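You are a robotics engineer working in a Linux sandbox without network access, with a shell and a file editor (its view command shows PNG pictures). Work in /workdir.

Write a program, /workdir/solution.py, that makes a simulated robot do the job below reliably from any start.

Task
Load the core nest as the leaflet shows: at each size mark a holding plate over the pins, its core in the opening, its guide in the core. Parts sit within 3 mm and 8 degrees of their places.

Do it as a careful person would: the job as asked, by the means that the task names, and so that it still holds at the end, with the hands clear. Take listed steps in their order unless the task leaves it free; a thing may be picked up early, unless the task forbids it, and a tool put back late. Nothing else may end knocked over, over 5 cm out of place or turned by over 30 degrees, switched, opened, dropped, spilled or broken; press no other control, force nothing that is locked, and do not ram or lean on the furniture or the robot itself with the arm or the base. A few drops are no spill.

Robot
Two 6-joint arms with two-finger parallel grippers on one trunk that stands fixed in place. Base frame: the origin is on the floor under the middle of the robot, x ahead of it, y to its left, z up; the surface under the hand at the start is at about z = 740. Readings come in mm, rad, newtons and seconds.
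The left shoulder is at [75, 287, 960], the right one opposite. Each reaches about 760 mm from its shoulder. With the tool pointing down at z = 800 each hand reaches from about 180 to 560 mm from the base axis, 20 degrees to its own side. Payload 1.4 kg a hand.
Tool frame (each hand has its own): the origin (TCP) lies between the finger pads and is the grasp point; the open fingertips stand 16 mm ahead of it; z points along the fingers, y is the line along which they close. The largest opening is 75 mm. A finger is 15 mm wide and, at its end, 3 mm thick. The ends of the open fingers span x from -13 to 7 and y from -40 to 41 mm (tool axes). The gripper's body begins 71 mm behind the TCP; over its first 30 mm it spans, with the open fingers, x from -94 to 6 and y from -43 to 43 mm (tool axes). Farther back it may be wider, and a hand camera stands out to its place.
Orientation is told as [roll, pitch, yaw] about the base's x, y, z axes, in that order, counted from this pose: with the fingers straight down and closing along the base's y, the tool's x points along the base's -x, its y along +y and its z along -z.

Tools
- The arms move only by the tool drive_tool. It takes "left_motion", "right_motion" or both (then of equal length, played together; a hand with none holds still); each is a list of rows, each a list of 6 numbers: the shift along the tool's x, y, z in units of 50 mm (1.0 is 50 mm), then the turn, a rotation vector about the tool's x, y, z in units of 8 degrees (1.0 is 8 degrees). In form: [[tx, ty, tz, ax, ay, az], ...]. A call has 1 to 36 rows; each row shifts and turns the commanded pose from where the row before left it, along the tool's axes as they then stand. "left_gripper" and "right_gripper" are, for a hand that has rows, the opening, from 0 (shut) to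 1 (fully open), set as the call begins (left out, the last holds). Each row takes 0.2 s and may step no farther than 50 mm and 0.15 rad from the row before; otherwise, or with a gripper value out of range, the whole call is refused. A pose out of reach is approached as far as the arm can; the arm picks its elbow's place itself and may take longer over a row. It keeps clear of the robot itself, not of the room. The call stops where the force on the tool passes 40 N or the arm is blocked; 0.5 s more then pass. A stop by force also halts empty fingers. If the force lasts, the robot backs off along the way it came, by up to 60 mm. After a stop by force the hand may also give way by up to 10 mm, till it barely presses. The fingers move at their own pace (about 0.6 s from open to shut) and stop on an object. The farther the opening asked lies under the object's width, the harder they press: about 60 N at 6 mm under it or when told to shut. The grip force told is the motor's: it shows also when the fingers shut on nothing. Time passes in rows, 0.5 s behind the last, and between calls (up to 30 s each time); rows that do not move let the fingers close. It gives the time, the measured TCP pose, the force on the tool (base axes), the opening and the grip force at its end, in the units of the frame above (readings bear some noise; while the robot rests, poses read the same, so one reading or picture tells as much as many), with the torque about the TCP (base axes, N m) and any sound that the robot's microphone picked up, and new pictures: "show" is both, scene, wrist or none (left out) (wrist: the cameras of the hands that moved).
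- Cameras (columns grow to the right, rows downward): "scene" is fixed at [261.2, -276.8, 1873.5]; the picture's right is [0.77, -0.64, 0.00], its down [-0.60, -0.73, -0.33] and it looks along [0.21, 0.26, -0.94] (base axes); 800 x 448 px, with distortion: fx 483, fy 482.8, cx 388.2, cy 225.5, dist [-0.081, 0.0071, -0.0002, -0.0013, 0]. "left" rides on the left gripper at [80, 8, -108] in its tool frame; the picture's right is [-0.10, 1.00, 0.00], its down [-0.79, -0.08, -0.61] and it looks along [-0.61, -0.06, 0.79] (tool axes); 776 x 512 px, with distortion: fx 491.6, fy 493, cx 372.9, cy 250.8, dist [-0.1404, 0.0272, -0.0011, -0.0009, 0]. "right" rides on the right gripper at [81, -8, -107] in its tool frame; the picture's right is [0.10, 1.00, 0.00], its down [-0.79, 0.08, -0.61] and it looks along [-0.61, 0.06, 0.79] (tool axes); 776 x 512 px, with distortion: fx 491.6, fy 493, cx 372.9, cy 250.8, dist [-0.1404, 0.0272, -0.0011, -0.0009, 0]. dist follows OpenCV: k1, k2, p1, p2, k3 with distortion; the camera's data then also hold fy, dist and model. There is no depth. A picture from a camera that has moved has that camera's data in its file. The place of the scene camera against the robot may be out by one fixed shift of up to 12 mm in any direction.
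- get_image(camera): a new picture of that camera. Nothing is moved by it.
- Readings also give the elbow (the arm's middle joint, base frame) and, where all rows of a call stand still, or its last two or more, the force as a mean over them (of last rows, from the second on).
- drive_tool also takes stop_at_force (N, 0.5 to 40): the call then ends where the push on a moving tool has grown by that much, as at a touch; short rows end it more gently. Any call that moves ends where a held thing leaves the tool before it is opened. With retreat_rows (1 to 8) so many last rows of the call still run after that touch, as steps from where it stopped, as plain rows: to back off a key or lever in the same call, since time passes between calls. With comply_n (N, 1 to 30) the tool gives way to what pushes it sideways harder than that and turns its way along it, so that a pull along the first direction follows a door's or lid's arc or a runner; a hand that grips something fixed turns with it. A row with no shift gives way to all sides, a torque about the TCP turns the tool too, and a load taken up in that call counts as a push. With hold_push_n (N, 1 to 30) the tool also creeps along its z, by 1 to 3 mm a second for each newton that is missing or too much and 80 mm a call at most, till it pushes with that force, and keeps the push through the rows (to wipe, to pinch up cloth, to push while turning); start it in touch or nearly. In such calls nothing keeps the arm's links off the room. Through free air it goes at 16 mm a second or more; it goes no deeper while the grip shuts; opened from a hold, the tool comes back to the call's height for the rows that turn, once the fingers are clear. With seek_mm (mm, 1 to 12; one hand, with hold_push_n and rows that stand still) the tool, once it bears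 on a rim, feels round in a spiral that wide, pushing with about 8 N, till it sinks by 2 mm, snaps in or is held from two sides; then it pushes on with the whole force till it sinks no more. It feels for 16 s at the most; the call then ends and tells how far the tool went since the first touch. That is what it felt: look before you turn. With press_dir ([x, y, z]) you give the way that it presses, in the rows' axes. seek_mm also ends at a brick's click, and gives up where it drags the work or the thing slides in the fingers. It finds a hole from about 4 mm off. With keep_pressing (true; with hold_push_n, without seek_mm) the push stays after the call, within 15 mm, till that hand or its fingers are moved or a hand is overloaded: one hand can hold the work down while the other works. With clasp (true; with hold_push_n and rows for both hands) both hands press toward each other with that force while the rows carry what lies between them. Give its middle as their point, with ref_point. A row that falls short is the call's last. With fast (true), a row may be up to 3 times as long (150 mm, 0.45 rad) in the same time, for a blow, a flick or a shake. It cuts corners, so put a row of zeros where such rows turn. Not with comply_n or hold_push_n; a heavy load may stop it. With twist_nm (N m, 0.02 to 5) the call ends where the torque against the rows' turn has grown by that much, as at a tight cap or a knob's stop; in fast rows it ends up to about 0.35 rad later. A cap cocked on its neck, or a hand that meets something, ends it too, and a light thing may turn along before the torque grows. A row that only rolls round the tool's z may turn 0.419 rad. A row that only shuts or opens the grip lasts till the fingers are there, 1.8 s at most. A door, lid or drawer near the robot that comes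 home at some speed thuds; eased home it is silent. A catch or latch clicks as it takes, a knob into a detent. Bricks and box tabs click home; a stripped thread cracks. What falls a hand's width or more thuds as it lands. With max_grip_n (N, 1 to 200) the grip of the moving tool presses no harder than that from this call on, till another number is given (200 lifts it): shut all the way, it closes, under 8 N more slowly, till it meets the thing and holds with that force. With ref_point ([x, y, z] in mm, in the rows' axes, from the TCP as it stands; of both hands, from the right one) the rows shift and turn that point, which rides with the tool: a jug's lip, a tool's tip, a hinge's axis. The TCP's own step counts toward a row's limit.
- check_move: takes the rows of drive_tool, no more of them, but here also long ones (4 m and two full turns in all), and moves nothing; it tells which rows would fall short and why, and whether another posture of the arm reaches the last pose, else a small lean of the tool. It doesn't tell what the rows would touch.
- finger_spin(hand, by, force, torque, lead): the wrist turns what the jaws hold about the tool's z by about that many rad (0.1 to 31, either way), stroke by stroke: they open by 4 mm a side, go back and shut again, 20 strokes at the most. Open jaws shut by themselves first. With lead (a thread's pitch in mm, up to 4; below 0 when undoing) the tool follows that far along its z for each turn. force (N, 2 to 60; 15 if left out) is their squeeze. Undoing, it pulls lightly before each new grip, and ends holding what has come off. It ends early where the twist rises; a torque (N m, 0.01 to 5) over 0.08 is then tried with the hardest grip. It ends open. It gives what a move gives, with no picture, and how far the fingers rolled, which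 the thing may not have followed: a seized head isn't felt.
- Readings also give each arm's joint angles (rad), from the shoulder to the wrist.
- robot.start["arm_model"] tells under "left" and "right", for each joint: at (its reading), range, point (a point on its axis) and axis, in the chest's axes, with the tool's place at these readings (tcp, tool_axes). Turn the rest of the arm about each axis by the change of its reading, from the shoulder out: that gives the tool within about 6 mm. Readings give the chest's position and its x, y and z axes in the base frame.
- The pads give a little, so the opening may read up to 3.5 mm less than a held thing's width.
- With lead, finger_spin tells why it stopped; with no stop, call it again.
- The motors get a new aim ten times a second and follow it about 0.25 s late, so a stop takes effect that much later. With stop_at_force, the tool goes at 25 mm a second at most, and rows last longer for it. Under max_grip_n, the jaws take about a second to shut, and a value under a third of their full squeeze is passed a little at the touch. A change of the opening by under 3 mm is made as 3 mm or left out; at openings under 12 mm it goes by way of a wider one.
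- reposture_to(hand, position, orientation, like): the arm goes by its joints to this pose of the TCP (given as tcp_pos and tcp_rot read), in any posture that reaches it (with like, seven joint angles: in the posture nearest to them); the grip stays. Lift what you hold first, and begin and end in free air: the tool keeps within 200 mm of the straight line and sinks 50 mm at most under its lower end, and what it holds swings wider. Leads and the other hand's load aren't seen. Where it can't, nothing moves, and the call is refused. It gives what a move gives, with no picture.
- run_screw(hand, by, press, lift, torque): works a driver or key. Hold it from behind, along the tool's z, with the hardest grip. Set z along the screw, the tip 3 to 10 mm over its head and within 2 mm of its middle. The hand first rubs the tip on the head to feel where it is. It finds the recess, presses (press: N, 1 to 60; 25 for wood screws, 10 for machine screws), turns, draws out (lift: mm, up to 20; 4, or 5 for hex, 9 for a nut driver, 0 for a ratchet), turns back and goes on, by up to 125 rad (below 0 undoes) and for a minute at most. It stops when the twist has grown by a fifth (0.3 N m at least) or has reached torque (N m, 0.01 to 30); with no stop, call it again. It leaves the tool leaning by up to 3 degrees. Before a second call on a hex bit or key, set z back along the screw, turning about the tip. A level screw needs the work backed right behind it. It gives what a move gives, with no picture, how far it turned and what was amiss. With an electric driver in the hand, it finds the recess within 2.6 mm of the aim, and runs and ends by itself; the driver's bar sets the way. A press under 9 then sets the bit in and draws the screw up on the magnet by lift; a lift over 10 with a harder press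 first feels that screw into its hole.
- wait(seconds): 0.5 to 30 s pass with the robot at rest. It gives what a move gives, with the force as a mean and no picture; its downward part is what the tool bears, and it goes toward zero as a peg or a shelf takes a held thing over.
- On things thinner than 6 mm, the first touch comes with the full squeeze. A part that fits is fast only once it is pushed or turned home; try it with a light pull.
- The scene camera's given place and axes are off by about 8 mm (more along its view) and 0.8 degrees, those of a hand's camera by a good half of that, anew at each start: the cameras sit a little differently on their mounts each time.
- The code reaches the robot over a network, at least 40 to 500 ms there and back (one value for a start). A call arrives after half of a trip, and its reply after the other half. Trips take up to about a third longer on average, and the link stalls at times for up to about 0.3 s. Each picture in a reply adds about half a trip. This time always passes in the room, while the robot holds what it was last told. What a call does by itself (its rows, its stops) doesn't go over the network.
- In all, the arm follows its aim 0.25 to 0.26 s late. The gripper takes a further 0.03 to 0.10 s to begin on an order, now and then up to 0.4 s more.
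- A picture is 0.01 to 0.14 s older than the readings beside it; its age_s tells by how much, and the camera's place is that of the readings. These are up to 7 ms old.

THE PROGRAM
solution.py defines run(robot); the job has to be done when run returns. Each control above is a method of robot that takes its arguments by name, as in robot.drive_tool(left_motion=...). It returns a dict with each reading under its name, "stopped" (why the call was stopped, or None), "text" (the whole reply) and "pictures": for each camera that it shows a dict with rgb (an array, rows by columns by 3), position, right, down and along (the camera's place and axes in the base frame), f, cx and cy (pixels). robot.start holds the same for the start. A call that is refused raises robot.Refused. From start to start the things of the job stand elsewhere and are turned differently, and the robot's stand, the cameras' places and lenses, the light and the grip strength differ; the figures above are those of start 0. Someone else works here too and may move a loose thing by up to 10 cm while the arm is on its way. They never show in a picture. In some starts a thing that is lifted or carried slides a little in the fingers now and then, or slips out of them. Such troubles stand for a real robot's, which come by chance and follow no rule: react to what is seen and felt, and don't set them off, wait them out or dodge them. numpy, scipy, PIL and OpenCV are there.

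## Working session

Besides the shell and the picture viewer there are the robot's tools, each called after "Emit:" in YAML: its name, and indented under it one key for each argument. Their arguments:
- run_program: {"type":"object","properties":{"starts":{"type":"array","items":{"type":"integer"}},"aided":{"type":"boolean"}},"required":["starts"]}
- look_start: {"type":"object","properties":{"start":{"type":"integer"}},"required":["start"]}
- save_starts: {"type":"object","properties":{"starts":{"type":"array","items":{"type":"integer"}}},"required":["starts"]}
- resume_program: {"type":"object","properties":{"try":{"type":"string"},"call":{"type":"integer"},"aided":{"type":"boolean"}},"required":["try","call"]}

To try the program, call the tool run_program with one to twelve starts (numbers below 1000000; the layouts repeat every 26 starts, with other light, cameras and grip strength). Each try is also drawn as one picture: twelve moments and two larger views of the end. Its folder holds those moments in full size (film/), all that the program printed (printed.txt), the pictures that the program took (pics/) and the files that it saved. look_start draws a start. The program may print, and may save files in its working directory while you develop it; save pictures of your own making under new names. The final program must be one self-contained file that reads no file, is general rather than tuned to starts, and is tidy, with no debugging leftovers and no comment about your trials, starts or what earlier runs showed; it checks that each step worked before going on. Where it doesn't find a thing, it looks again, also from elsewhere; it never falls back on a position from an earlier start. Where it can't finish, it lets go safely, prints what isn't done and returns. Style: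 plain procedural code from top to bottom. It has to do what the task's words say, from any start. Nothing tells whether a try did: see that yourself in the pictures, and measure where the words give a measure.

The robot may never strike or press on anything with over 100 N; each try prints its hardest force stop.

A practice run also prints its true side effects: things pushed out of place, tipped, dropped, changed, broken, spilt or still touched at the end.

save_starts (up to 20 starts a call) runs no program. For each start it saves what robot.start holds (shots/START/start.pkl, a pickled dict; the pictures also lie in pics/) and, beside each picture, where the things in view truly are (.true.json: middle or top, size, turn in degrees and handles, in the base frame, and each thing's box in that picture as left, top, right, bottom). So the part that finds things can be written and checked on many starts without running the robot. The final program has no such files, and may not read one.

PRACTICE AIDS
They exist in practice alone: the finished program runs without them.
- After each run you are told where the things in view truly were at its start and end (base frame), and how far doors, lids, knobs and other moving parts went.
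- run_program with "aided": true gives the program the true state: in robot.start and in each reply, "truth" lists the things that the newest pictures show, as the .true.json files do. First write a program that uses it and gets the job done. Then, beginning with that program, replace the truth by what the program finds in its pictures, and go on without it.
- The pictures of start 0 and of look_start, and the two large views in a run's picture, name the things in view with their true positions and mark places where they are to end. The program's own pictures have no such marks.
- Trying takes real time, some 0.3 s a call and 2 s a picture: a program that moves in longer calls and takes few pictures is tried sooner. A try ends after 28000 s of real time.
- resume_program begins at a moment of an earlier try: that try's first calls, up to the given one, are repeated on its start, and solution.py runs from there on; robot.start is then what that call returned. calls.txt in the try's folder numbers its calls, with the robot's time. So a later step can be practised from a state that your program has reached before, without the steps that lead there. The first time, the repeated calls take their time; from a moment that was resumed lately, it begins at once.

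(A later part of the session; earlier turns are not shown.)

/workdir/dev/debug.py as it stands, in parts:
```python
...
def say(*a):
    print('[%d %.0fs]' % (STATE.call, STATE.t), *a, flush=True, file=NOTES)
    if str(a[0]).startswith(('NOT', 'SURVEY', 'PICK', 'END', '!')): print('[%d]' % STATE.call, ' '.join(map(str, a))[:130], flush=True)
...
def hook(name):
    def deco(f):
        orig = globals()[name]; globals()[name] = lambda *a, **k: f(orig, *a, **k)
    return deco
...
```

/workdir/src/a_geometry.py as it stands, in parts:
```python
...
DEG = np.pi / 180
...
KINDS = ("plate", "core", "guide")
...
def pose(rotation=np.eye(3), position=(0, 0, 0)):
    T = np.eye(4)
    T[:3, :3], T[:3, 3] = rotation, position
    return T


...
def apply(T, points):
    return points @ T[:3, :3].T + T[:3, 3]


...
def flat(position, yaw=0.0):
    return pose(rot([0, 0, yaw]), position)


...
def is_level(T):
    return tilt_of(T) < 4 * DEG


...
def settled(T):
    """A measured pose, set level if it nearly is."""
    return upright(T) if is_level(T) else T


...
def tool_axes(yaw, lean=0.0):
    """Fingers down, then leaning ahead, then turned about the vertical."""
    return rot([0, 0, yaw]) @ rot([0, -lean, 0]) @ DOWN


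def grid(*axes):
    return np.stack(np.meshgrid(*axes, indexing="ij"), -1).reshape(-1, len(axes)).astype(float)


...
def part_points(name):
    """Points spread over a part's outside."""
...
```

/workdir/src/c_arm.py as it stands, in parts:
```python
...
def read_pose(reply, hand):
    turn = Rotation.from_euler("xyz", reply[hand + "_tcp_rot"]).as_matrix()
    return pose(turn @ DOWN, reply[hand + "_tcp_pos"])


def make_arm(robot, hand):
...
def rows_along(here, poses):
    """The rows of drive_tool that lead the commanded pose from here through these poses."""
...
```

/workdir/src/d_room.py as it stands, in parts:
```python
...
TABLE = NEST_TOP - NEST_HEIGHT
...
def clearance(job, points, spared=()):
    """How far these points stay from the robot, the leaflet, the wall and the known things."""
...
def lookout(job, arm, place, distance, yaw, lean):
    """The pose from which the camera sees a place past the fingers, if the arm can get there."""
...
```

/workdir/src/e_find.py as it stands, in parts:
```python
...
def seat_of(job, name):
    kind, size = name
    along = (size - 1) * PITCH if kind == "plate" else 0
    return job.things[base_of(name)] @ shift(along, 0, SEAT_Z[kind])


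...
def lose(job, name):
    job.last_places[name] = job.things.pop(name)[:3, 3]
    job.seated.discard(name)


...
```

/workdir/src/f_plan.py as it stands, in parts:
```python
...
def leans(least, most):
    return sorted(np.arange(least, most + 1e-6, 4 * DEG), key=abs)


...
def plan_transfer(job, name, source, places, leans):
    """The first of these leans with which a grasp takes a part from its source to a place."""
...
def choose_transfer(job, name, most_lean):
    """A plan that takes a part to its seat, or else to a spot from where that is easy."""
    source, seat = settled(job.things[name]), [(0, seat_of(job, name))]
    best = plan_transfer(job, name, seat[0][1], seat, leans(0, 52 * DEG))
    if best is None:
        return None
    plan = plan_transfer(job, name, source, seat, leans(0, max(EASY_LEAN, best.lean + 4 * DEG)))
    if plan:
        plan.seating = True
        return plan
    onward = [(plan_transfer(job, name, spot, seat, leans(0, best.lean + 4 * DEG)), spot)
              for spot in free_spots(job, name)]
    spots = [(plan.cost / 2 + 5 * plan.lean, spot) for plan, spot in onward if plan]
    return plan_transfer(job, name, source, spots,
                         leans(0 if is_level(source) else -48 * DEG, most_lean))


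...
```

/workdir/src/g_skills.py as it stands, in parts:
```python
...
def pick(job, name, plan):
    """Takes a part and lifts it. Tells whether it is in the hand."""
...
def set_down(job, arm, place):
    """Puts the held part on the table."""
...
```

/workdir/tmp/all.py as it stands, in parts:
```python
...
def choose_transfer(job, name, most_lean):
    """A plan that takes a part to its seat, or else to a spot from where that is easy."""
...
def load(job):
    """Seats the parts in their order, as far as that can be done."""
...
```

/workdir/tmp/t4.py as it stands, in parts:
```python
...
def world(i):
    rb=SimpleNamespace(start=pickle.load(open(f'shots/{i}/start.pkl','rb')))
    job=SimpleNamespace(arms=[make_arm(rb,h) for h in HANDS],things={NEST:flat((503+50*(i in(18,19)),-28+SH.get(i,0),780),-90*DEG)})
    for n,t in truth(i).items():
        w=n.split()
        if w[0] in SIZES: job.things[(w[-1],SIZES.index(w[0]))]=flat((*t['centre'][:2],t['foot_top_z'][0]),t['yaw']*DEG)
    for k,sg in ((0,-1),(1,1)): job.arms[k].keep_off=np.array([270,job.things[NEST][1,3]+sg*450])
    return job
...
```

```bash
cd /workdir && cat > tmp/r1.py <<'E'
exec(open('/workdir/tmp/t4.py').read().split("if __name__")[0])
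job=world(24)
for k in KINDS[:2]:
    for s in range(3): job.things[k,s]=seat_of(job,(k,s))
for s in range(2): job.things['guide',s]=seat_of(job,('guide',s))
n=('guide',2)
def can_look(place,d,turn):
    arm=job.arms[int(place[1]<0)]; toward=place-arm.points[0]
    return any(lookout(job,arm,place,d,np.arctan2(toward[1],toward[0])+turn,l) is not None for l in np.array([0, 8, -8, 16, -16, 24, 32, 40]) * DEG)
for x in (170,185,200,214,230,250,270):
    out=[]
    for y in (-600,-500,-400,-350,-295,-250,-200,-150,-100,-50,0,100):
        job.things[n]=flat((x,y,TABLE))
        p=choose_transfer(job,n,36*DEG) or choose_transfer(job,n,56*DEG)
        c=sum(can_look(np.array([x,y,TABLE]),d,t) for d,t in grid((250,330),(30*DEG,-30*DEG,0)))
        out.append('%7s/%d'%('NONE' if p is None else '%s%d%s'%(p.arm.hand[0],round(p.lean/DEG),'' if p.seating else '>'),c))
    print(x,' '.join(out),flush=True)
E
OMP_NUM_THREADS=1 python3 tmp/r1.py
python3 - <<'E'
import cv2,glob,numpy as np
F=sorted(glob.glob('/workdir/runs/028_start206/pics/*.png'))[-20:]
ims=[]
for f in F:
    im=cv2.resize(cv2.imread(f),None,fx=.42,fy=.42,interpolation=cv2.INTER_AREA); cv2.putText(im,f.split('/')[-1],(4,14),0,.45,(0,255,255)); ims.append(im)
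cv2.imwrite('/workdir/tmp/a.png',np.vstack([np.hstack(ims[k:k+5]) for k in range(0,20,5)]))
E
```

```text
170    NONE/0    NONE/0    NONE/0    NONE/0    NONE/0    NONE/0    NONE/0    NONE/0    NONE/0    NONE/0    NONE/0    NONE/0
185    NONE/0    NONE/0    NONE/0    NONE/0    NONE/0    NONE/0    NONE/0    NONE/0    NONE/0    NONE/0    NONE/0    NONE/0
200    NONE/1    NONE/3    NONE/2    NONE/2    NONE/0    NONE/1    l56>/1    l56>/0    l56>/0    l56>/0    NONE/0    r56>/0
214    r48>/3    NONE/5    NONE/5    NONE/6    NONE/3    NONE/3    l48>/5    l44>/4    l44>/4    l48>/4    l48>/2    r44>/4
230      r0/6      r0/6      r0/6      r0/6      r0/6      r0/6      r0/5      r0/5      r0/5      r0/5      r0/3      r0/5
250      r0/6      r0/6      r0/6      r0/6      r0/6      r0/6      r0/6      r0/6      r0/6      r0/6      r0/6      r0/6
270      r0/6      r0/6      r0/6      r0/6      r0/6      r0/6      r0/6      r0/6      r0/6      r0/6      r0/6      r0/6
```

View /workdir/tmp/a.png

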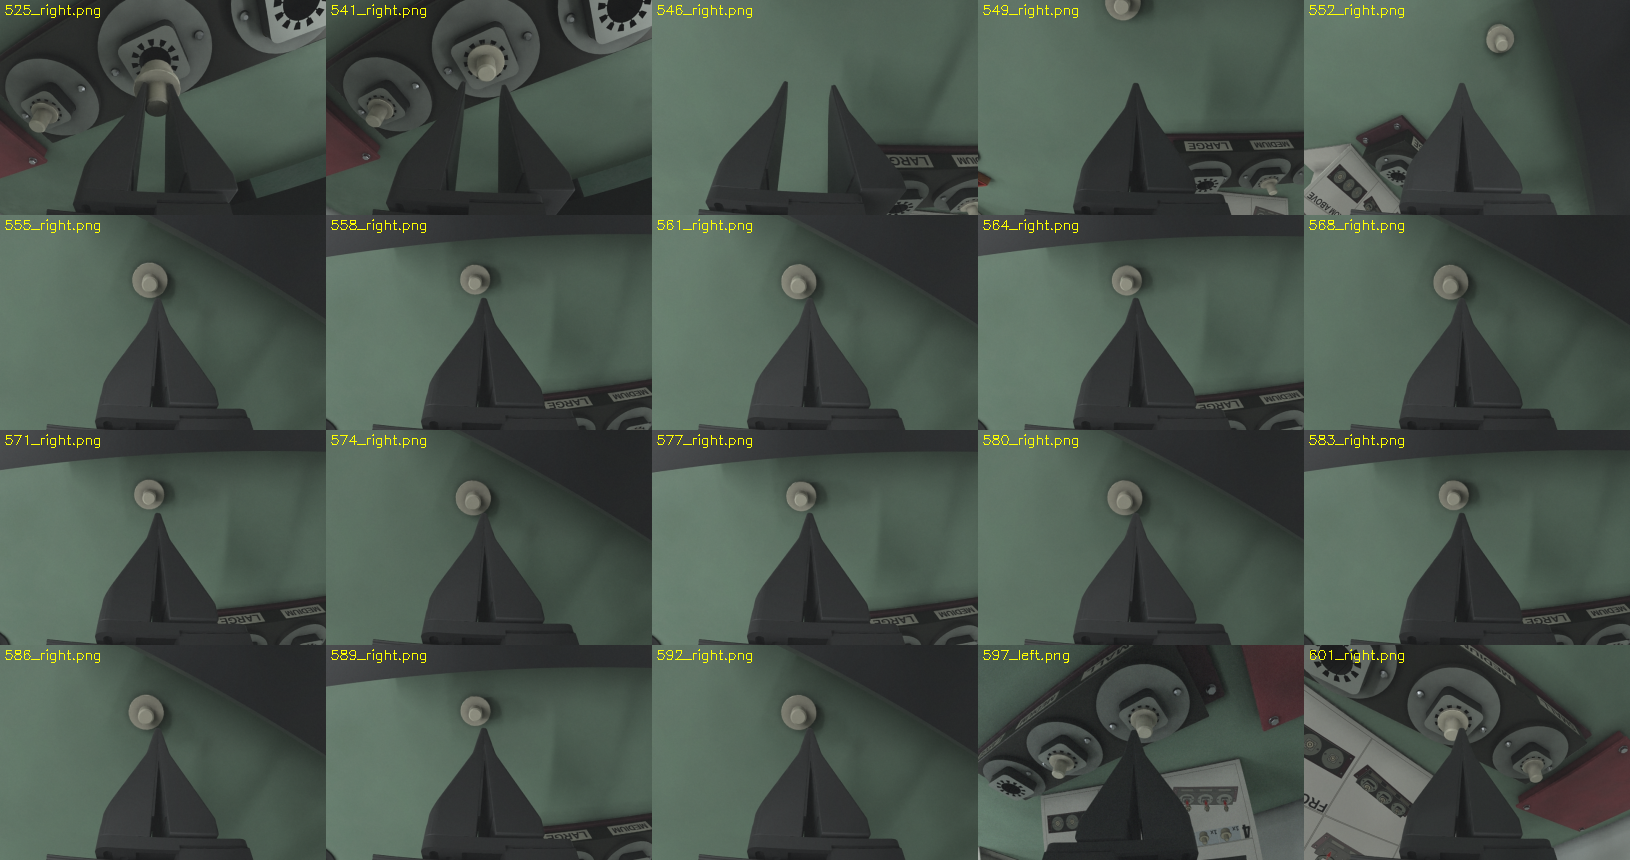

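```bash
cd /workdir && python3 - <<'E'
p='src/f_plan.py'; s=open(p).read()
old='''    return plan_transfer(job, name, source, spots,
                         leans(0 if is_level(source) else -48 * DEG, most_lean))
'''
new='''    tries = leans(-48 * DEG, most_lean)
    if is_level(source):  # leaning back is for a part close to the robot
        tries.sort(key=lambda lean: lean < -DEG)
    return plan_transfer(job, name, source, spots, tries)
'''
assert old in s; open(p,'w').write(s.replace(old,new))
p='src/d_room.py'; s=open(p).read()
old='np.array([0, 8, -8, 16, -16, 24, 32, 40])'
new='np.array([0, 8, -8, 16, -16, 24, 32, 40, -24, -32, -40])'
assert old in s; open(p,'w').write(s.replace(old,new))
E
sed -i 's/24, 32, 40\]/24, 32, 40, -24, -32, -40]/' tmp/r1.py; OMP_NUM_THREADS=1 python3 tmp/r1.py; cat dev/x9.py; python3 - <<'E'
import pickle,numpy as np
s=pickle.load(open('/workdir/shots/0/start.pkl','rb')); print(np.array(s['arm_model']['right']['range']))
E
```

```text
170    NONE/0    NONE/1    NONE/2    NONE/3    NONE/5    NONE/3    NONE/1    NONE/1    NONE/0    NONE/0    NONE/0    NONE/0
185    NONE/1    NONE/1    NONE/5    NONE/5    NONE/4    NONE/4    NONE/2    NONE/1    NONE/1    NONE/0    NONE/0    NONE/1
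200   r-36>/1   r-36>/4   r-36>/6   r-36>/6   r-36>/6   r-36>/6   r-36>/5   r-36>/3   r-36>/2   r-36>/1   r-36>/0   l-36>/2
214   r-28>/3   r-28>/5   r-28>/6   r-28>/6   r-28>/6   r-28>/6   r-28>/6   r-28>/5   r-28>/5   r-28>/4   r-28>/2   l-28>/5
230      r0/6      r0/6      r0/6      r0/6      r0/6      r0/6      r0/6      r0/6      r0/5      r0/5      r0/3      r0/5
250      r0/6      r0/6      r0/6      r0/6      r0/6      r0/6      r0/6      r0/6      r0/6      r0/6      r0/6      r0/6
270      r0/6      r0/6      r0/6      r0/6      r0/6      r0/6      r0/6      r0/6      r0/6      r0/6      r0/6      r0/6
# deliberate drops, then the normal recovery
STATE.dropped = set(); STATE.rng = None
@hook('advance')
def _(orig, job, name):
    if STATE.rng is None: STATE.rng = np.random.default_rng(int(job.arms[0].robot.start['pictures']['left']['rgb'].sum()))
    rng = STATE.rng
    if name in STATE.dropped or name not in job.things: return orig(job, name)
    STATE.dropped.add(name)
    if rng.random() > {'plate': 0.3, 'core': 0.6, 'guide': 0.4}[name[0]]: return orig(job, name)
    src = settled(job.things[name]); nest = job.things[NEST]; plan = None
    lay = name[0] != 'plate' and rng.random() < 0.55
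    for _ in range(25):
        if lay:
            T = nest @ flat((rng.uniform(-150, 420), rng.uniform(-210, 40), 0), rng.uniform(0, 6.3)) @ twist([0, LYING[name[0]], 0, 0, 0, 0])
            T = lifted(T, TABLE + 6 - apply(T, part_points(name))[:, 2].min())
            if clearance(job, apply(T, part_points(name)), [name]) < 5: continue
        else:
            side = -1 if name[0] == 'plate' else 1
            T = nest @ flat((side * rng.uniform(-100, 330), rng.uniform(-120, 10), 0), rng.uniform(0, 6.3))
            T[2, 3] = TRAVEL_LEVEL + 20
        plan = plan_transfer(job, name, src, [(0, T)], leans(-48 * DEG if lay else 0, 56 * DEG))
        if plan: break
    if plan is None or not pick(job, name, plan): return
    arm = plan.arm
    travel(job, arm, plan.end @ inv(arm.in_hand))
    job.things[name], arm.held = tool_pose(arm) @ arm.in_hand, None
    say('! DROP', name, 'laid' if lay else 'high', fmt(job.things[name]))
    set_fingers(arm, arm.opening + 10); lose(job, name); draw_off(arm)
[[-2.58309  3.01942]
 [-1.53589  2.05949]
 [ 0.       0.     ]
 [ 0.03491  3.05433]
 [-1.53589  1.53589]
 [ 0.03491  3.10669]
 [-2.05949  2.05949]]
```

```bash
cd /workdir && ls dev old | head -60; grep -rn "175" dev/*.py old/*.py 2>/dev/null | head; cat build.sh; python3 - <<'E'
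import cv2
im=cv2.imread('/workdir/runs/028_start206/pics/000_scene.png')[120:448,60:480]
im=cv2.resize(im,None,fx=3,fy=3,interpolation=cv2.INTER_CUBIC)
import numpy as np
im=(255*(im/255.)**0.55).astype(np.uint8)
cv2.imwrite('/workdir/tmp/a.png',im)
E
```

```text
dev:
base.py
calls.py
debug.py
e1.py
e2.py
e3.py
lag.py
lib.py
mont.py
notes.sh
show.py
vis.py
x1.py
x10.py
x11.py
x2.py
x3.py
x4.py
x5.py
x6.py
x7.py
x8.py
x9.py

old:
sol_012.py
sol_014.py
sol_019.py
sol_023.py
sol_025.py
sol_027.py
src_015
src_023
src_025
src_026
src_027
src_c6a
src_ctx2
src_ctx6
old/sol_012.py:1003:             for x, y, yaw in grid(range(-200, 201, 50), (-140, -175), (0, 1 / 3, 2 / 3))
old/sol_014.py:1020:             for x, y, yaw in grid(range(-200, 201, 50), (-140, -175), (0, 1 / 3, 2 / 3))
old/sol_019.py:1158:             for x, y, yaw in grid(range(-200, 201, 50), (-140, -175), (0, 1 / 3, 2 / 3))
old/sol_023.py:679:    return np.minimum(np.maximum(x - 175, z - 930), np.maximum(shoulders, z - 1100)).min()
old/sol_023.py:1272:             for x, y, yaw in grid(range(-200, 201, 50), (-140, -175), yaws)]
old/sol_025.py:687:    return np.minimum(np.maximum(x - 175, z - 930), np.maximum(shoulders, z - 1100)).min()
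old/sol_025.py:1298:             for x, y, yaw in grid(range(-200, 201, 50), (-140, -175), yaws)]
old/sol_027.py:689:    return np.minimum(np.maximum(x - 175, z - 930), np.maximum(shoulders, z - 1100)).min()
old/sol_027.py:1303:             for x, y, yaw in grid(range(-200, 201, 50), (-140, -175), yaws)]
#!/bin/sh
cd /workdir; cat src/*.py dev/debug.py "$@" > solution.py; python3 -m py_compile solution.py
```

View /workdir/tmp/a.png

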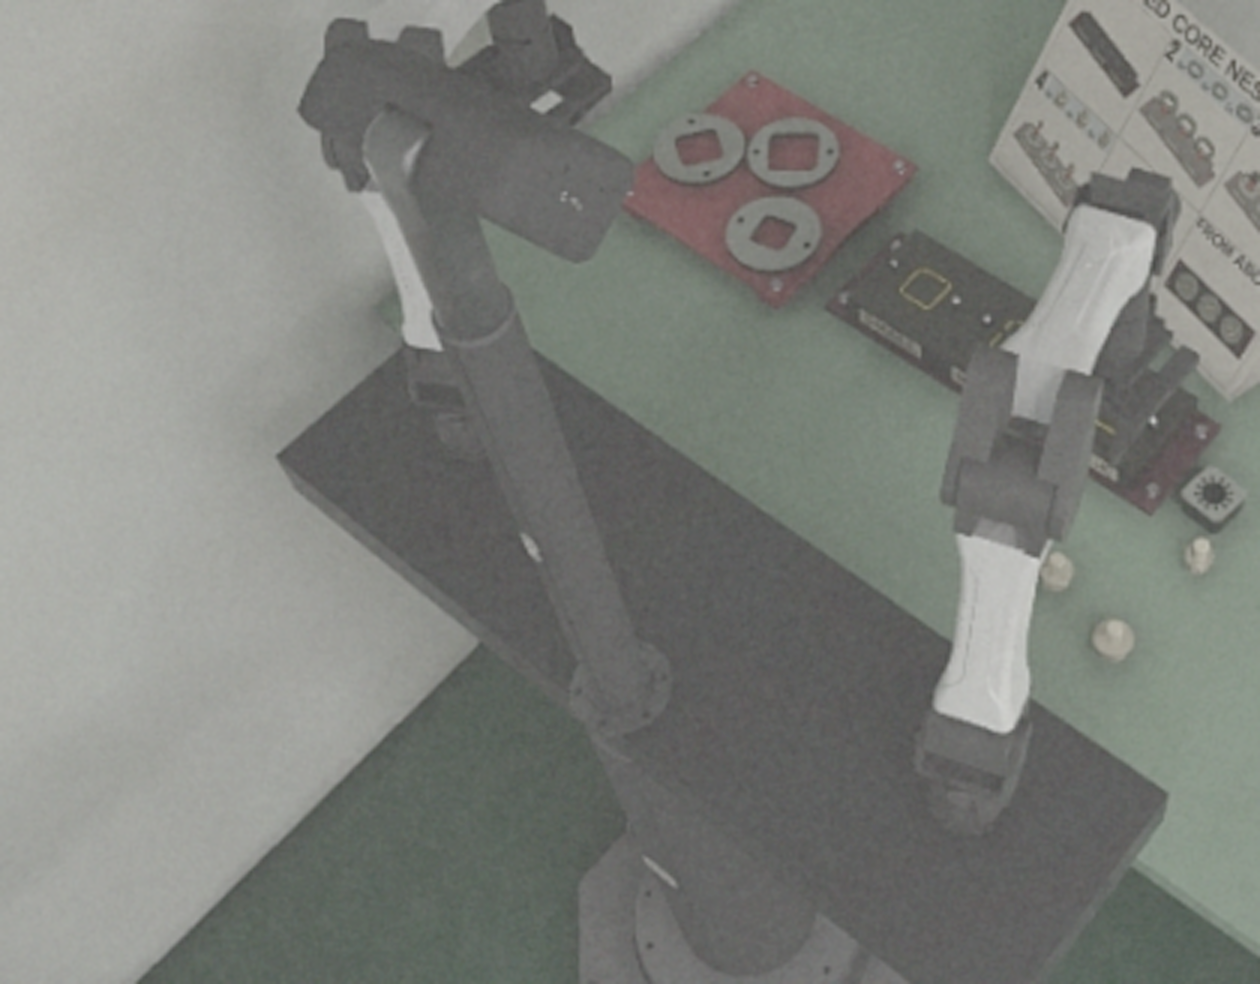

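```bash
cd /workdir && cat > tmp/r2.py <<'E'
import json,cv2,numpy as np
j=json.load(open('runs/028_start206/pics/000_scene.json')); print(j)
K=np.array([[j['f'],0,j['cx']],[0,j['fy'],j['cy']],[0,0,1]]); R=np.array([j['right'],j['down'],j['along']]).T; e=np.array(j['position'])
def at(p,z):
    px=np.array(p,float)/3+(60,120)-1/3
    r=R@np.r_[cv2.undistortPoints(px.reshape(1,1,2),K,np.array(j['dist']))[0,0],1]; return np.round(e+r*(z-e[2])/r[2])
for z in (860,880,890,900,920): print(z,[at(p,z)[:2] for p in ((277,457),(1167,795),(535,348),(400,352),(965,800),(465,430),(620,690))])
print('guide',at((1112,638),764),'table edge',at((1133,862),740),at((1258,950),740),at((380,312),740))
E
python3 tmp/r2.py
cat > dev/x12.py <<'E'
@hook('run')
def _(orig, robot):
    arm = make_arm(robot, 'right')
    here = read_pose(robot.start, 'right')
    for y in (-450, -290, -100):
      for yaw, lean, z in ((0, 0, 775), (90, 0, 775), (-90, 0, 775), (0, -20, 775), (0, -36, 775), (0, 0, 850), (0, -20, 850)):
        A = tool_axes(yaw * DEG, lean * DEG)
        poses = [pose(A, (330, y, 900))] + [pose(A, (x, y, z)) for x in range(300, 139, -10)]
        r = robot.check_move(right_motion=rows_along(here, poses))
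        print(y, yaw, lean, z, r['text'][:420].replace('\n', ' | '))
E
./build.sh dev/x12.py
```

```text
{'position': [-376.9, -637.6, 2285.2], 'right': [0.611, -0.7917, 0.0], 'down': [-0.6371, -0.4917, -0.5936], 'along': [0.4699, 0.3626, -0.8048], 'f': 581.9, 'cx': 388.2, 'cy': 225.5, 'fy': 581.7, 'dist': [-0.081, 0.0071, -0.0002, -0.0013, 0], 'model': 'radial', 'age_s': 0.121}
860 [array([-98., 445.]), array([ 150., -426.]), array([148., 340.]), array([ 60., 445.]), array([  42., -292.]), array([ 37., 323.]), array([-65.,  10.])]
880 [array([-102.,  430.]), array([ 143., -429.]), array([141., 326.]), array([ 54., 430.]), array([  37., -297.]), array([ 32., 309.]), array([-69.,   1.])]
890 [array([-103.,  423.]), array([ 139., -430.]), array([137., 319.]), array([ 51., 422.]), array([  34., -299.]), array([ 29., 303.]), array([-71.,  -3.])]
900 [array([-105.,  415.]), array([ 136., -432.]), array([133., 313.]), array([ 48., 415.]), array([  31., -302.]), array([ 26., 296.]), array([-74.,  -8.])]
920 [array([-109.,  400.]), array([ 128., -434.]), array([126., 299.]), array([ 42., 400.]), array([  25., -307.]), array([ 20., 282.]), array([-78., -17.])]
guide [ 284. -281.  764.] table edge [ 124. -419.  740.] [ 126. -552.  740.] [120. 596. 740.]
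```

Emit:
run_program:
  starts: [206]

```text
start 206: the program ran to its end; ended at 9 s after 21 calls; force stops 0; side effects: none; picture: runs/030_start206/film.png
truly, at the start (base frame, mm): small bore holding plate middle [464.0, 283.0, 773.0], turned -78.0 degrees; small square core middle [417.0, -450.0, 753.0], turned 47.0 degrees; small bore guide middle [418.0, -307.0, 762.0], turned 48.0 degrees; medium bore holding plate middle [507.0, 434.0, 773.0], turned -125.0 degrees; medium square core middle [484.0, -281.0, 753.0], turned -7.0 degrees; medium bore guide middle [321.0, -205.0, 762.0], turned 153.0 degrees; large bore holding plate middle [567.0, 344.0, 773.0], turned -53.0 degrees; large square core middle [682.0, -338.0, 753.0], turned -144.0 degrees; large bore guide middle [295.0, -291.0, 762.0], turned -43.0 degrees
truly, at the end (base frame, mm): small bore holding plate middle [464.0, 283.0, 773.0], turned -78.0 degrees; small square core middle [417.0, -450.0, 753.0], turned 47.0 degrees; small bore guide middle [418.0, -307.0, 762.0], turned 48.0 degrees; medium bore holding plate middle [507.0, 434.0, 773.0], turned -125.0 degrees; medium square core middle [484.0, -281.0, 753.0], turned -7.0 degrees; medium bore guide middle [321.0, -205.0, 762.0], turned 153.0 degrees; large bore holding plate middle [567.0, 344.0, 773.0], turned -53.0 degrees; large square core middle [682.0, -338.0, 753.0], turned -144.0 degrees; large bore guide middle [295.0, -291.0, 762.0], turned -43.0 degrees
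775 right hand would fall short: row 10, 11, 12, 13, 14, 15, 16, 17, 18 (row 10: the arm would meet the robot's body; short by 7.0 mm and 0.0 rad; no clear posture reaches the last pose from here)
-290 0 -20 775 right hand would fall short: row 16, 17, 18 (row 16: the arm would meet the robot's body; short by 8.0 mm and 0.0 rad; no clear posture reaches the last pose from here)
-290 0 -36 775 right hand would fall short: row 1, 17, 18 (row 1: joint 4 at its end (1 is at the shoulder); short by 40.0 mm and 0.209 rad; no clear posture reaches the last pose from here; it does with the tool turned by [0.0, 0.524, 0.0] rad about the base axes)
-290 0 0 850 right hand would fall short: row 10, 11, 12, 13, 14, 15, 16, 17, 18 (row 10: the arm would meet the robot's body; short by 7.0 mm and 0.0 rad; no clear posture reaches the last pose from here)
-290 0 -20 850 right hand would fall short: row 14, 15, 16, 17, 18 (row 14: the arm would meet the robot's body; short by 5.0 mm and 0.0 rad; no clear posture reaches the last pose from here)
-100 0 0 775 right hand would fall short: row 16, 17, 18 (row 16: the arm would meet the robot's body; short by 11.0 mm and 0.0 rad; no clear posture reaches the last pose from here)
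-100 90 0 775 right hand would fall short: row 10, 11, 12, 13, 14, 15, 16, 17, 18 (row 10: the arm would meet the robot's body; short by 7.0 mm and 0.0 rad; no clear posture reaches the last pose from here)
-100 -90 0 775 right hand would fall short: row 2, 3, 4, 5, 6, 7, 8, 9, 10, 11, 12, 13, 14, 15, 16, 17, 18 (row 2: joint 6 at its end (1 is at the shoulder); short by 119.0 mm and 0.035 rad; no clear posture reaches the last pose from here)
-100 0 -20 775 right hand would fall short: row 16, 17, 18 (row 16: the arm would meet the robot's body; short by 5.0 mm and 0.0 rad; no clear posture reaches the last pose from here)
-100 0 -36 775 right hand would fall short: row 1, 2, 17, 18 (row 1: joint 4 at its end (1 is at the shoulder); short by 58.0 mm and 0.297 rad; no clear posture reaches the last pose from here; it does with the tool turned by [0.0, 0.524, 0.0] rad about the base axes)
-100 0 0 850 right hand would fall short: row 16, 17, 18 (row 16: the arm would meet the robot's body; short by 11.0 mm and 0.0 rad; no clear posture reaches the last pose from here)
-100 0 -20 850 right hand would fall short: row 15, 16, 17, 18 (row 15: the arm would meet the robot's body; short by 6.0 mm and 0.0 rad; no clear posture reaches the last pose from here)
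```

```bash
cd /workdir && sed -e 's/right hand would fall short: row [0-9, ]*//' runs/030_start206/printed.txt | cut -c1-150
```

```text
-450 0 0 775 (row 16: the arm would meet the robot's body; short by 12.0 mm and 0.0 rad; no clear posture reaches the last pose from here)
-450 90 0 775 (row 7: joint 6 at its end (1 is at the shoulder); short by 8.0 mm and 0.0 rad; no clear posture reaches the last pose from here)
-450 -90 0 775 every row is in reach
-450 0 -20 775 (row 16: the arm would meet the robot's body; short by 5.0 mm and 0.0 rad; no clear posture reaches the last pose from here)
-450 0 -36 775 (row 1: joint 4 at its end (1 is at the shoulder); short by 88.0 mm and 0.209 rad; no clear posture reaches the last pose from here; it
-450 0 0 850 (row 16: the arm would meet the robot's body; short by 11.0 mm and 0.0 rad; no clear posture reaches the last pose from here)
-450 0 -20 850 (row 15: the arm would meet the robot's body; short by 6.0 mm and 0.0 rad; no clear posture reaches the last pose from here)
-290 0 0 775 (row 13: the arm would meet the robot's body; short by 13.0 mm and 0.0 rad; no clear posture reaches the last pose from here)
-290 90 0 775 (row 10: the arm would meet the robot's body; short by 7.0 mm and 0.0 rad; no clear posture reaches the last pose from here)
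-290 -90 0 775 (row 10: the arm would meet the robot's body; short by 7.0 mm and 0.0 rad; no clear posture reaches the last pose from here)
-290 0 -20 775 (row 16: the arm would meet the robot's body; short by 8.0 mm and 0.0 rad; no clear posture reaches the last pose from here)
-290 0 -36 775 (row 1: joint 4 at its end (1 is at the shoulder); short by 40.0 mm and 0.209 rad; no clear posture reaches the last pose from here; it
-290 0 0 850 (row 10: the arm would meet the robot's body; short by 7.0 mm and 0.0 rad; no clear posture reaches the last pose from here)
-290 0 -20 850 (row 14: the arm would meet the robot's body; short by 5.0 mm and 0.0 rad; no clear posture reaches the last pose from here)
-100 0 0 775 (row 16: the arm would meet the robot's body; short by 11.0 mm and 0.0 rad; no clear posture reaches the last pose from here)
-100 90 0 775 (row 10: the arm would meet the robot's body; short by 7.0 mm and 0.0 rad; no clear posture reaches the last pose from here)
-100 -90 0 775 (row 2: joint 6 at its end (1 is at the shoulder); short by 119.0 mm and 0.035 rad; no clear posture reaches the last pose from here)
-100 0 -20 775 (row 16: the arm would meet the robot's body; short by 5.0 mm and 0.0 rad; no clear posture reaches the last pose from here)
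-100 0 -36 775 (row 1: joint 4 at its end (1 is at the shoulder); short by 58.0 mm and 0.297 rad; no clear posture reaches the last pose from here; it
-100 0 0 850 (row 16: the arm would meet the robot's body; short by 11.0 mm and 0.0 rad; no clear posture reaches the last pose from here)
-100 0 -20 850 (row 15: the arm would meet the robot's body; short by 6.0 mm and 0.0 rad; no clear posture reaches the last pose from here)
```

```bash
cd /workdir && cat > dev/x13.py <<'E'
# puts parts close to the robot, then the normal recovery
STATE.dropped = set(); STATE.rng = None
@hook('advance')
def _(orig, job, name):
    if STATE.rng is None: STATE.rng = np.random.default_rng(int(job.arms[0].robot.start['pictures']['left']['rgb'].sum()))
    rng = STATE.rng
    if name in STATE.dropped or name not in job.things: return orig(job, name)
    STATE.dropped.add(name)
    if rng.random() > {'plate': 0.0, 'core': 0.35, 'guide': 1.0}[name[0]]: return orig(job, name)
    src = settled(job.things[name]); plan = None
    for _ in range(12):
        T = flat((rng.uniform(195, 224), rng.uniform(-520, 0), TABLE), rng.uniform(0, 6.3))
        if clearance(job, apply(T, part_points(name)), [name]) < 10: continue
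        plan = plan_transfer(job, name, src, [(0, T)], leans(-48 * DEG, -4 * DEG))
        if plan: break
    if plan is None or not pick(job, name, plan): return
    old = job.things[name]
    say('! PUT NEAR', name, round(plan.lean / DEG), plan.end[:2, 3])
    set_down(job, plan.arm, plan.end)
    if name in job.things: lose(job, name)
    job.last_places[name] = job.last_places[name] + (80, 0, 0)
E
./build.sh dev/x13.py
```

```text
(no output)
```

Emit:
run_program:
  starts: [206,186,193,192]

```text
start 206: the program ran to its end; ended at 1397 s after 713 calls; force stops 0; side effects: none; picture: runs/031_start206/film.png
truly, at the start (base frame, mm): small bore holding plate middle [464.0, 283.0, 773.0], turned -78.0 degrees; small square core middle [417.0, -450.0, 753.0], turned 47.0 degrees; small bore guide middle [418.0, -307.0, 762.0], turned 48.0 degrees; medium bore holding plate middle [507.0, 434.0, 773.0], turned -125.0 degrees; medium square core middle [484.0, -281.0, 753.0], turned -7.0 degrees; medium bore guide middle [321.0, -205.0, 762.0], turned 153.0 degrees; large bore holding plate middle [567.0, 344.0, 773.0], turned -53.0 degrees; large square core middle [682.0, -338.0, 753.0], turned -144.0 degrees; large bore guide middle [295.0, -291.0, 762.0], turned -43.0 degrees
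truly, at the end (base frame, mm): small bore holding plate middle [502.0, 99.0, 787.0], turned -90.0 degrees; small square core middle [503.0, 100.0, 795.0], turned -90.0 degrees; small bore guide middle [503.0, 99.0, 810.0], turned 151.0 degrees; medium bore holding plate middle [502.0, -25.0, 787.0], turned -90.0 degrees; medium square core middle [503.0, -26.0, 795.0], turned 180.0 degrees; medium bore guide middle [503.0, -25.0, 810.0], turned -111.0 degrees; large bore holding plate middle [502.0, -151.0, 787.0], turned -90.0 degrees; large square core middle [503.0, -151.0, 795.0], turned -90.0 degrees; large bore guide middle [503.0, -151.0, 810.0], turned -85.0 degrees; coil keeper middle [505.0, -665.0, 749.0], turned -90.0 degrees; blue coil middle [505.0, -765.0, 750.0], turned 16.0 degrees
[296] ! PUT NEAR ('core', 1) -40 [ 224.  -500.1]
[457] NOT SEEN ('guide', 0) 20 q 0.00/48
[457] PICK FAILED 29.8
[534] ! PUT NEAR ('guide', 1) -36 [ 203.5 -177.2]
[625] ! PUT NEAR ('guide', 2) -36 [208.5 -64.4]
[713] END cpu 35

start 186: the program ran to its end; ended at 1413 s after 726 calls; force stops 0; side effects: none; picture: runs/031_start186/film.png
truly, at the start (base frame, mm): small bore holding plate middle [464.0, 283.0, 773.0], turned -78.0 degrees; small square core middle [457.0, -515.0, 753.0], turned -63.0 degrees; small bore guide middle [463.0, -441.0, 762.0], turned -138.0 degrees; medium bore holding plate middle [469.0, 435.0, 773.0], turned -104.0 degrees; medium square core middle [578.0, -291.0, 753.0], turned -116.0 degrees; medium bore guide middle [393.0, -273.0, 762.0], turned -115.0 degrees; large bore holding plate middle [587.0, 355.0, 773.0], turned -47.0 degrees; large square core middle [608.0, -416.0, 753.0], turned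 -60.0 degrees; large bore guide middle [475.0, -342.0, 762.0], turned -53.0 degrees; coil keeper middle [505.0, -665.0, 749.0], turned -90.0 degrees; blue coil middle [505.0, -765.0, 750.0], turned 16.0 degrees
truly, at the end (base frame, mm): small bore holding plate middle [502.0, 99.0, 787.0], turned -90.0 degrees; small square core middle [503.0, 100.0, 795.0], turned 90.0 degrees; small bore guide middle [503.0, 100.0, 810.0], turned 88.0 degrees; medium bore holding plate middle [502.0, -26.0, 787.0], turned -90.0 degrees; medium square core middle [503.0, -25.0, 795.0], turned -90.0 degrees; medium bore guide middle [502.0, -25.0, 810.0], turned -128.0 degrees; large bore holding plate middle [501.0, -150.0, 787.0], turned -90.0 degrees; large square core middle [502.0, -151.0, 795.0], turned 0.0 degrees; large bore guide middle [502.0, -151.0, 810.0], turned -50.0 degrees; coil keeper middle [505.0, -665.0, 749.0], turned -90.0 degrees; blue coil middle [505.0, -765.0, 750.0], turned 16.0 degrees
[143] NOT LOWERED 20 q 0.72/134 q 0.86/134 base [-0.3 -1.3  0.4] end [-0.2  0.6 12.2] F [-6.5, 6.5, 2.2]
[170] NOT LOWERED 20 q 0.71/134 q 0.85/129 base [-0.1 -0.9  1.1] end [-0.5  0.3 11.9] F [-2.8, 3.1, 4.9]
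[198] NOT LOWERED 20 q 0.71/134 q 0.85/130 base [ 0.3 -1.   1.2] end [-0.4  0.2 12.2] F [-4.3, 3.0, 3.9]
[452] ! PUT NEAR ('guide', 0) -32 [220.2 -85.2]
[548] ! PUT NEAR ('guide', 1) -32 [ 222.8 -239. ]
[637] ! PUT NEAR ('guide', 2) -36 [218.  -77.1]
[726] END cpu 30

start 193: the program ran to its end; ended at 1159 s after 715 calls; force stops 0; side effects: none; picture: runs/031_start193/film.png
truly, at the start (base frame, mm): small bore holding plate middle [464.0, 183.0, 773.0], turned -78.0 degrees; small square core middle [501.0, -567.0, 753.0], turned 22.0 degrees; small bore guide middle [282.0, -603.0, 762.0], turned -118.0 degrees; medium bore holding plate middle [485.0, 325.0, 773.0], turned -97.0 degrees; medium square core middle [622.0, -447.0, 753.0], turned 7.0 degrees; medium bore guide middle [526.0, -396.0, 762.0], turned -54.0 degrees; large bore holding plate middle [581.0, 259.0, 773.0], turned -79.0 degrees; large square core middle [739.0, -476.0, 753.0], turned -56.0 degrees; large bore guide middle [324.0, -474.0, 762.0], turned 165.0 degrees
truly, at the end (base frame, mm): small bore holding plate middle [502.0, 0.0, 787.0], turned -90.0 degrees; small square core middle [501.0, 0.0, 795.0], turned 90.0 degrees; small bore guide middle [501.0, 0.0, 810.0], turned 154.0 degrees; medium bore holding plate middle [502.0, -125.0, 787.0], turned 90.0 degrees; medium square core middle [503.0, -125.0, 795.0], turned 90.0 degrees; medium bore guide middle [503.0, -124.0, 810.0], turned -30.0 degrees; large bore holding plate middle [502.0, -250.0, 787.0], turned -90.0 degrees; large square core middle [503.0, -250.0, 795.0], turned 90.0 degrees; large bore guide middle [503.0, -250.0, 810.0], turned -110.0 degrees; coil keeper middle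 [505.0, -765.0, 749.0], turned -90.0 degrees; blue coil middle [505.0, -865.0, 750.0], turned 16.0 degrees; red coil middle [605.0, -770.0, 750.0], turned 16.0 degrees
[439] ! PUT NEAR ('guide', 0) -32 [ 201.6 -382.4]
[532] ! PUT NEAR ('guide', 1) -8 [ 220.  -186.2]
[624] ! PUT NEAR ('guide', 2) -36 [ 198.4 -341.9]
[715] END cpu 43

start 192: the program ran to its end; ended at 1327 s after 768 calls; force stops 0; side effects: none; picture: runs/031_start192/film.png
truly, at the start (base frame, mm): small bore holding plate middle [431.0, 342.0, 773.0], turned -92.0 degrees; small square core middle [442.0, -341.0, 753.0], turned -1.0 degrees; small bore guide middle [333.0, -417.0, 762.0], turned -25.0 degrees; medium bore holding plate middle [461.0, 524.0, 773.0], turned -124.0 degrees; medium square core middle [564.0, -240.0, 753.0], turned -130.0 degrees; medium bore guide middle [456.0, -226.0, 762.0], turned 172.0 degrees; large bore holding plate middle [606.0, 471.0, 773.0], turned -58.0 degrees; large square core middle [665.0, -256.0, 753.0], turned 171.0 degrees; large bore guide middle [339.0, -246.0, 762.0], turned 162.0 degrees; coil keeper middle [505.0, -565.0, 749.0], turned -90.0 degrees; blue coil middle [505.0, -665.0, 750.0], turned 16.0 degrees; red coil middle [605.0, -570.0, 750.0], turned 16.0 degrees; red coil middle [490.0, -750.0, 750.0], turned -30.0 degrees
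truly, at the end (base frame, mm): small bore holding plate middle [502.0, 200.0, 787.0], turned -90.0 degrees; small square core middle [502.0, 201.0, 795.0], turned 0.0 degrees; small bore guide middle [503.0, 201.0, 810.0], turned -89.0 degrees; medium bore holding plate middle [502.0, 74.0, 787.0], turned 90.0 degrees; medium square core middle [502.0, 75.0, 795.0], turned 0.0 degrees; medium bore guide middle [503.0, 75.0, 810.0], turned 48.0 degrees; large bore holding plate middle [502.0, -50.0, 787.0], turned -90.0 degrees; large square core middle [503.0, -51.0, 795.0], turned -180.0 degrees; large bore guide middle [503.0, -51.0, 810.0], turned 130.0 degrees; coil keeper middle [505.0, -565.0, 749.0], turned -90.0 degrees; blue coil middle [505.0, -665.0, 750.0], turned 16.0 degrees; red coil middle [605.0, -570.0, 750.0], turned 16.0 degrees
[87] NOTE drive_tool ['stopped in row 4 (left hand): the held thing left the tool; the commanded pose is now the measured one']
[87] ! mishap left ('plate', 0) 0.0 stopped in row 4 (left hand): the held thing left the tool; the commanded pose is now the measured 
[215] NOTE drive_tool ['stopped in row 11 (right hand): the held thing left the tool; the commanded pose is now the measured one']
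[215] ! mishap right ('plate', 2) 0.0 stopped in row 11 (right hand): the held thing left the tool; the commanded pose is now the measur
[272] ! PUT NEAR ('core', 0) -28 [ 204.3 -342.6]
[358] NOT SEEN ('core', 1) 20 q 0.05/144
[358] PICK FAILED 63.8
[491] ! PUT NEAR ('guide', 0) -28 [ 201.1 -335.2]
[589] ! PUT NEAR ('guide', 1) -32 [ 196.7 -268.4]
[682] ! PUT NEAR ('guide', 2) -36 [ 201.3 -123. ]
[768] END cpu 56
```

```bash
cd /workdir; grep -A16 "PUT NEAR" runs/031_start192/notes.txt | grep -v path | cut -c1-150 | head -70; grep -c . runs/031_*/notes.txt; grep -h "mishap\|NOTE" runs/031_*/notes.txt | cut -c1-160
```

```text
[272 462s] ! PUT NEAR ('core', 0) -28 [ 204.3 -342.6]
[282 479s] lost ('core', 0) [ 201.3 -339.4  742.3] yaw -61.4 tilt 0.2
[285 488s] not at seat ('core', 0) [0. 0. 0.] tilt 0.0 q 0.00/0 q 0.00/0
[285 488s]   candidate ('core', 0) [ 203.  -341.6  741.9] yaw 28.6 tilt 0.0 q 1.00/61
[288 492s] spotted ('core', 0) [ 202.3 -339.1  742.5] yaw 28.8 tilt 1.5 q 0.90/126
[288 492s] PLAN ('core', 0) ('right', -28, False, array([330.7,  20. ])) 0.7s
[302 517s]   picked 41.8 [-1.5 -0.1  0.7] [-0.1  0.8  0. ] q 0.71/98
[312 536s] PLAN ('core', 0) ('left', 0, True, array([509.9, 191.7])) 0.0s
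[331 570s]   picked 41.8 [-0.8 -0.3  0.6] [-0.5 -0.6  0. ] q 0.84/116
[347 591s]   lowered 9 q 0.83/115 q 0.81/83 base [-1.8  3.   1.4] end [ 0.5 -0.4 -0.8] F [-0.6, -0.5, 5.1]
[354 601s] waited 2
[354 601s] SEATED ('core', 0) [-0.5  0.3  0.4] tilt 0.1 q 1.00/116 q 0.80/104
[354 601s] PLAN ('core', 1) ('right', 12, False, array([330.7,  20. ])) 0.6s
[358 613s] lost ('core', 1) [ 555.6 -250.7  738.2] yaw 48.6 tilt 0.0
[358 613s] NOT SEEN ('core', 1) 20 q 0.05/144
[358 613s] PICK FAILED 63.8
--
[491 821s] ! PUT NEAR ('guide', 0) -28 [ 201.1 -335.2]
[502 843s] lost ('guide', 0) [ 198.3 -331.9  742.8] yaw -59.0 tilt 0.4
[505 852s] not at seat ('guide', 0) [0. 0. 0.] tilt 0.0 q 0.00/0 q 0.00/0
[505 852s]   not in view 505 [ 278.3 -331.9  740. ]
[508 864s] not at seat ('guide', 0) [0. 0. 0.] tilt 0.0 q 0.00/0 q 0.00/0
[508 864s]   candidate ('guide', 0) [ 200.4 -333.7  741.6] yaw -0.0 tilt 0.8 q 0.65/79
[511 869s] spotted ('guide', 0) [ 200.  -332.4  742.8] yaw -0.0 tilt 1.3 q 0.90/84
[511 869s] PLAN ('guide', 0) ('right', -32, False, array([330.7,  20. ])) 0.6s
[524 886s]   picked 14.5 [-3.1 -0.7  1. ] [-0.8  2.1 -0. ] q 0.92/50
[535 906s] PLAN ('guide', 0) ('left', 0, True, array([509.9, 191.7])) 0.0s
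[540 921s] waited 2
[550 934s]   picked 14.7 [ 2.2 -0.8  0.7] [-1.4 -0.4  0.3] q 0.71/63
[568 959s]   lowered 10 q 0.71/63 q 0.98/86 base [-1.   2.   1.2] end [ 0.1 -0.7 -0.1] F [0.7, 0.0, 4.9]
[575 968s] waited 2
[575 968s] SEATED ('guide', 0) [-0.1  0.   0.1] tilt 0.4 q 0.82/74 q 0.88/76
[589 996s] waited 2
--
[589 996s] ! PUT NEAR ('guide', 1) -32 [ 196.7 -268.4]
[600 1022s] lost ('guide', 1) [ 191.4 -262.3  742.1] yaw -61.2 tilt 0.4
[604 1033s] not at seat ('guide', 1) [0. 0. 0.] tilt 0.0 q 0.00/0 q 0.00/0
[604 1033s]   not in view 604 [ 271.4 -262.3  740. ]
[607 1043s] not at seat ('guide', 1) [0. 0. 0.] tilt 0.0 q 0.00/0 q 0.00/0
[607 1043s]   candidate ('guide', 1) [ 194.  -263.6  742.7] yaw -0.0 tilt 0.7 q 0.73/82
[610 1048s] spotted ('guide', 1) [ 194.6 -260.   744.4] yaw 0.0 tilt 3.3 q 0.75/84
[610 1048s] PLAN ('guide', 1) ('right', -36, False, array([330.7,  20. ])) 0.6s
[622 1066s]   picked 14.7 [ 0.7 -0.2 -0.3] [-0.1  1.1 -0.5] q 0.86/43
[632 1084s] PLAN ('guide', 1) ('left', 0, True, array([506.8,  65.7])) 0.0s
[645 1109s]   picked 14.7 [-0.5 -0.1  1.3] [-0.1 -0.3  0.2] q 0.75/67
[661 1133s]   lowered 8 q 0.84/68 q 0.96/81 base [-0.9  1.7  1.5] end [ 0.3 -0.9 -0.4] F [2.3, -1.2, 4.4]
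[667 1140s] SEATED ('guide', 1) [0.2 0.2 0.4] tilt 0.5 q 0.83/76 q 0.95/85
[682 1170s]   picked 14.5 [-1.  -0.2  0.6] [-0.2  0.6 -0.1] q 0.85/54
[682 1170s] ! PUT NEAR ('guide', 2) -36 [ 201.3 -123. ]
[693 1191s] lost ('guide', 2) [ 196.1 -121.5  742.8] yaw -15.4 tilt 0.7
[696 1196s] not at seat ('guide', 2) [0. 0. 0.] tilt 0.0 q 0.00/0 q 0.00/0
[696 1196s]   candidate ('guide', 2) [ 198.2 -121.4  742.4] yaw -0.0 tilt 0.1 q 0.67/79
[699 1201s] spotted ('guide', 2) [ 196.1 -121.   743.4] yaw 0.0 tilt 1.0 q 0.91/81
[699 1201s] PLAN ('guide', 2) ('right', -40, False, array([ 327., -130.])) 0.9s
[713 1226s]   picked 14.5 [-1.1 -0.   2. ] [ 0.3  0.9 -0.1] q 0.80/55
[723 1242s] PLAN ('guide', 2) ('right', 0, True, array([503.8, -60.3])) 0.0s
[735 1262s]   picked 14.7 [ 0.2 -0.1  1.5] [ 0.1  0.2 -0.1] q 0.77/69
[749 1284s]   lowered 7 q 0.80/69 q 0.93/83 base [-1.9 -1.3  0.8] end [ 0.7 -0.2  0.1] F [2.6, 2.5, 5.1]
[755 1292s] SEATED ('guide', 2) [ 0.2 -0.  -0.5] tilt 0.3 q 0.85/84 q 0.90/100
[760 1307s] SEATED ('guide', 0) [-0.3 -0.3  0.5] tilt 0.4 q 0.81/68 q 0.99/67
[763 1311s] SEATED ('guide', 1) [-0.1  0.1  0.2] tilt 0.4 q 0.89/54 q 0.97/69
[767 1322s] SEATED ('guide', 2) [0.5 0.2 0. ] tilt 0.5 q 0.90/69 q 1.00/68
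[768 1327s] END cpu 56
runs/031_start186/notes.txt:117
runs/031_start192/notes.txt:144
runs/031_start193/notes.txt:122
runs/031_start206/notes.txt:128
[87 160s] NOTE drive_tool ['stopped in row 4 (left hand): the held thing left the tool; the commanded pose is now the measured one']
[87 160s] ! mishap left ('plate', 0) 0.0 stopped in row 4 (left hand): the held thing left the tool; the commanded pose is now the measured one [480.2 187.1 839
[215 379s] NOTE drive_tool ['stopped in row 11 (right hand): the held thing left the tool; the commanded pose is now the measured one']
[215 379s] ! mishap right ('plate', 2) 0.0 stopped in row 11 (right hand): the held thing left the tool; the commanded pose is now the measured one [379.7 -42.7
```

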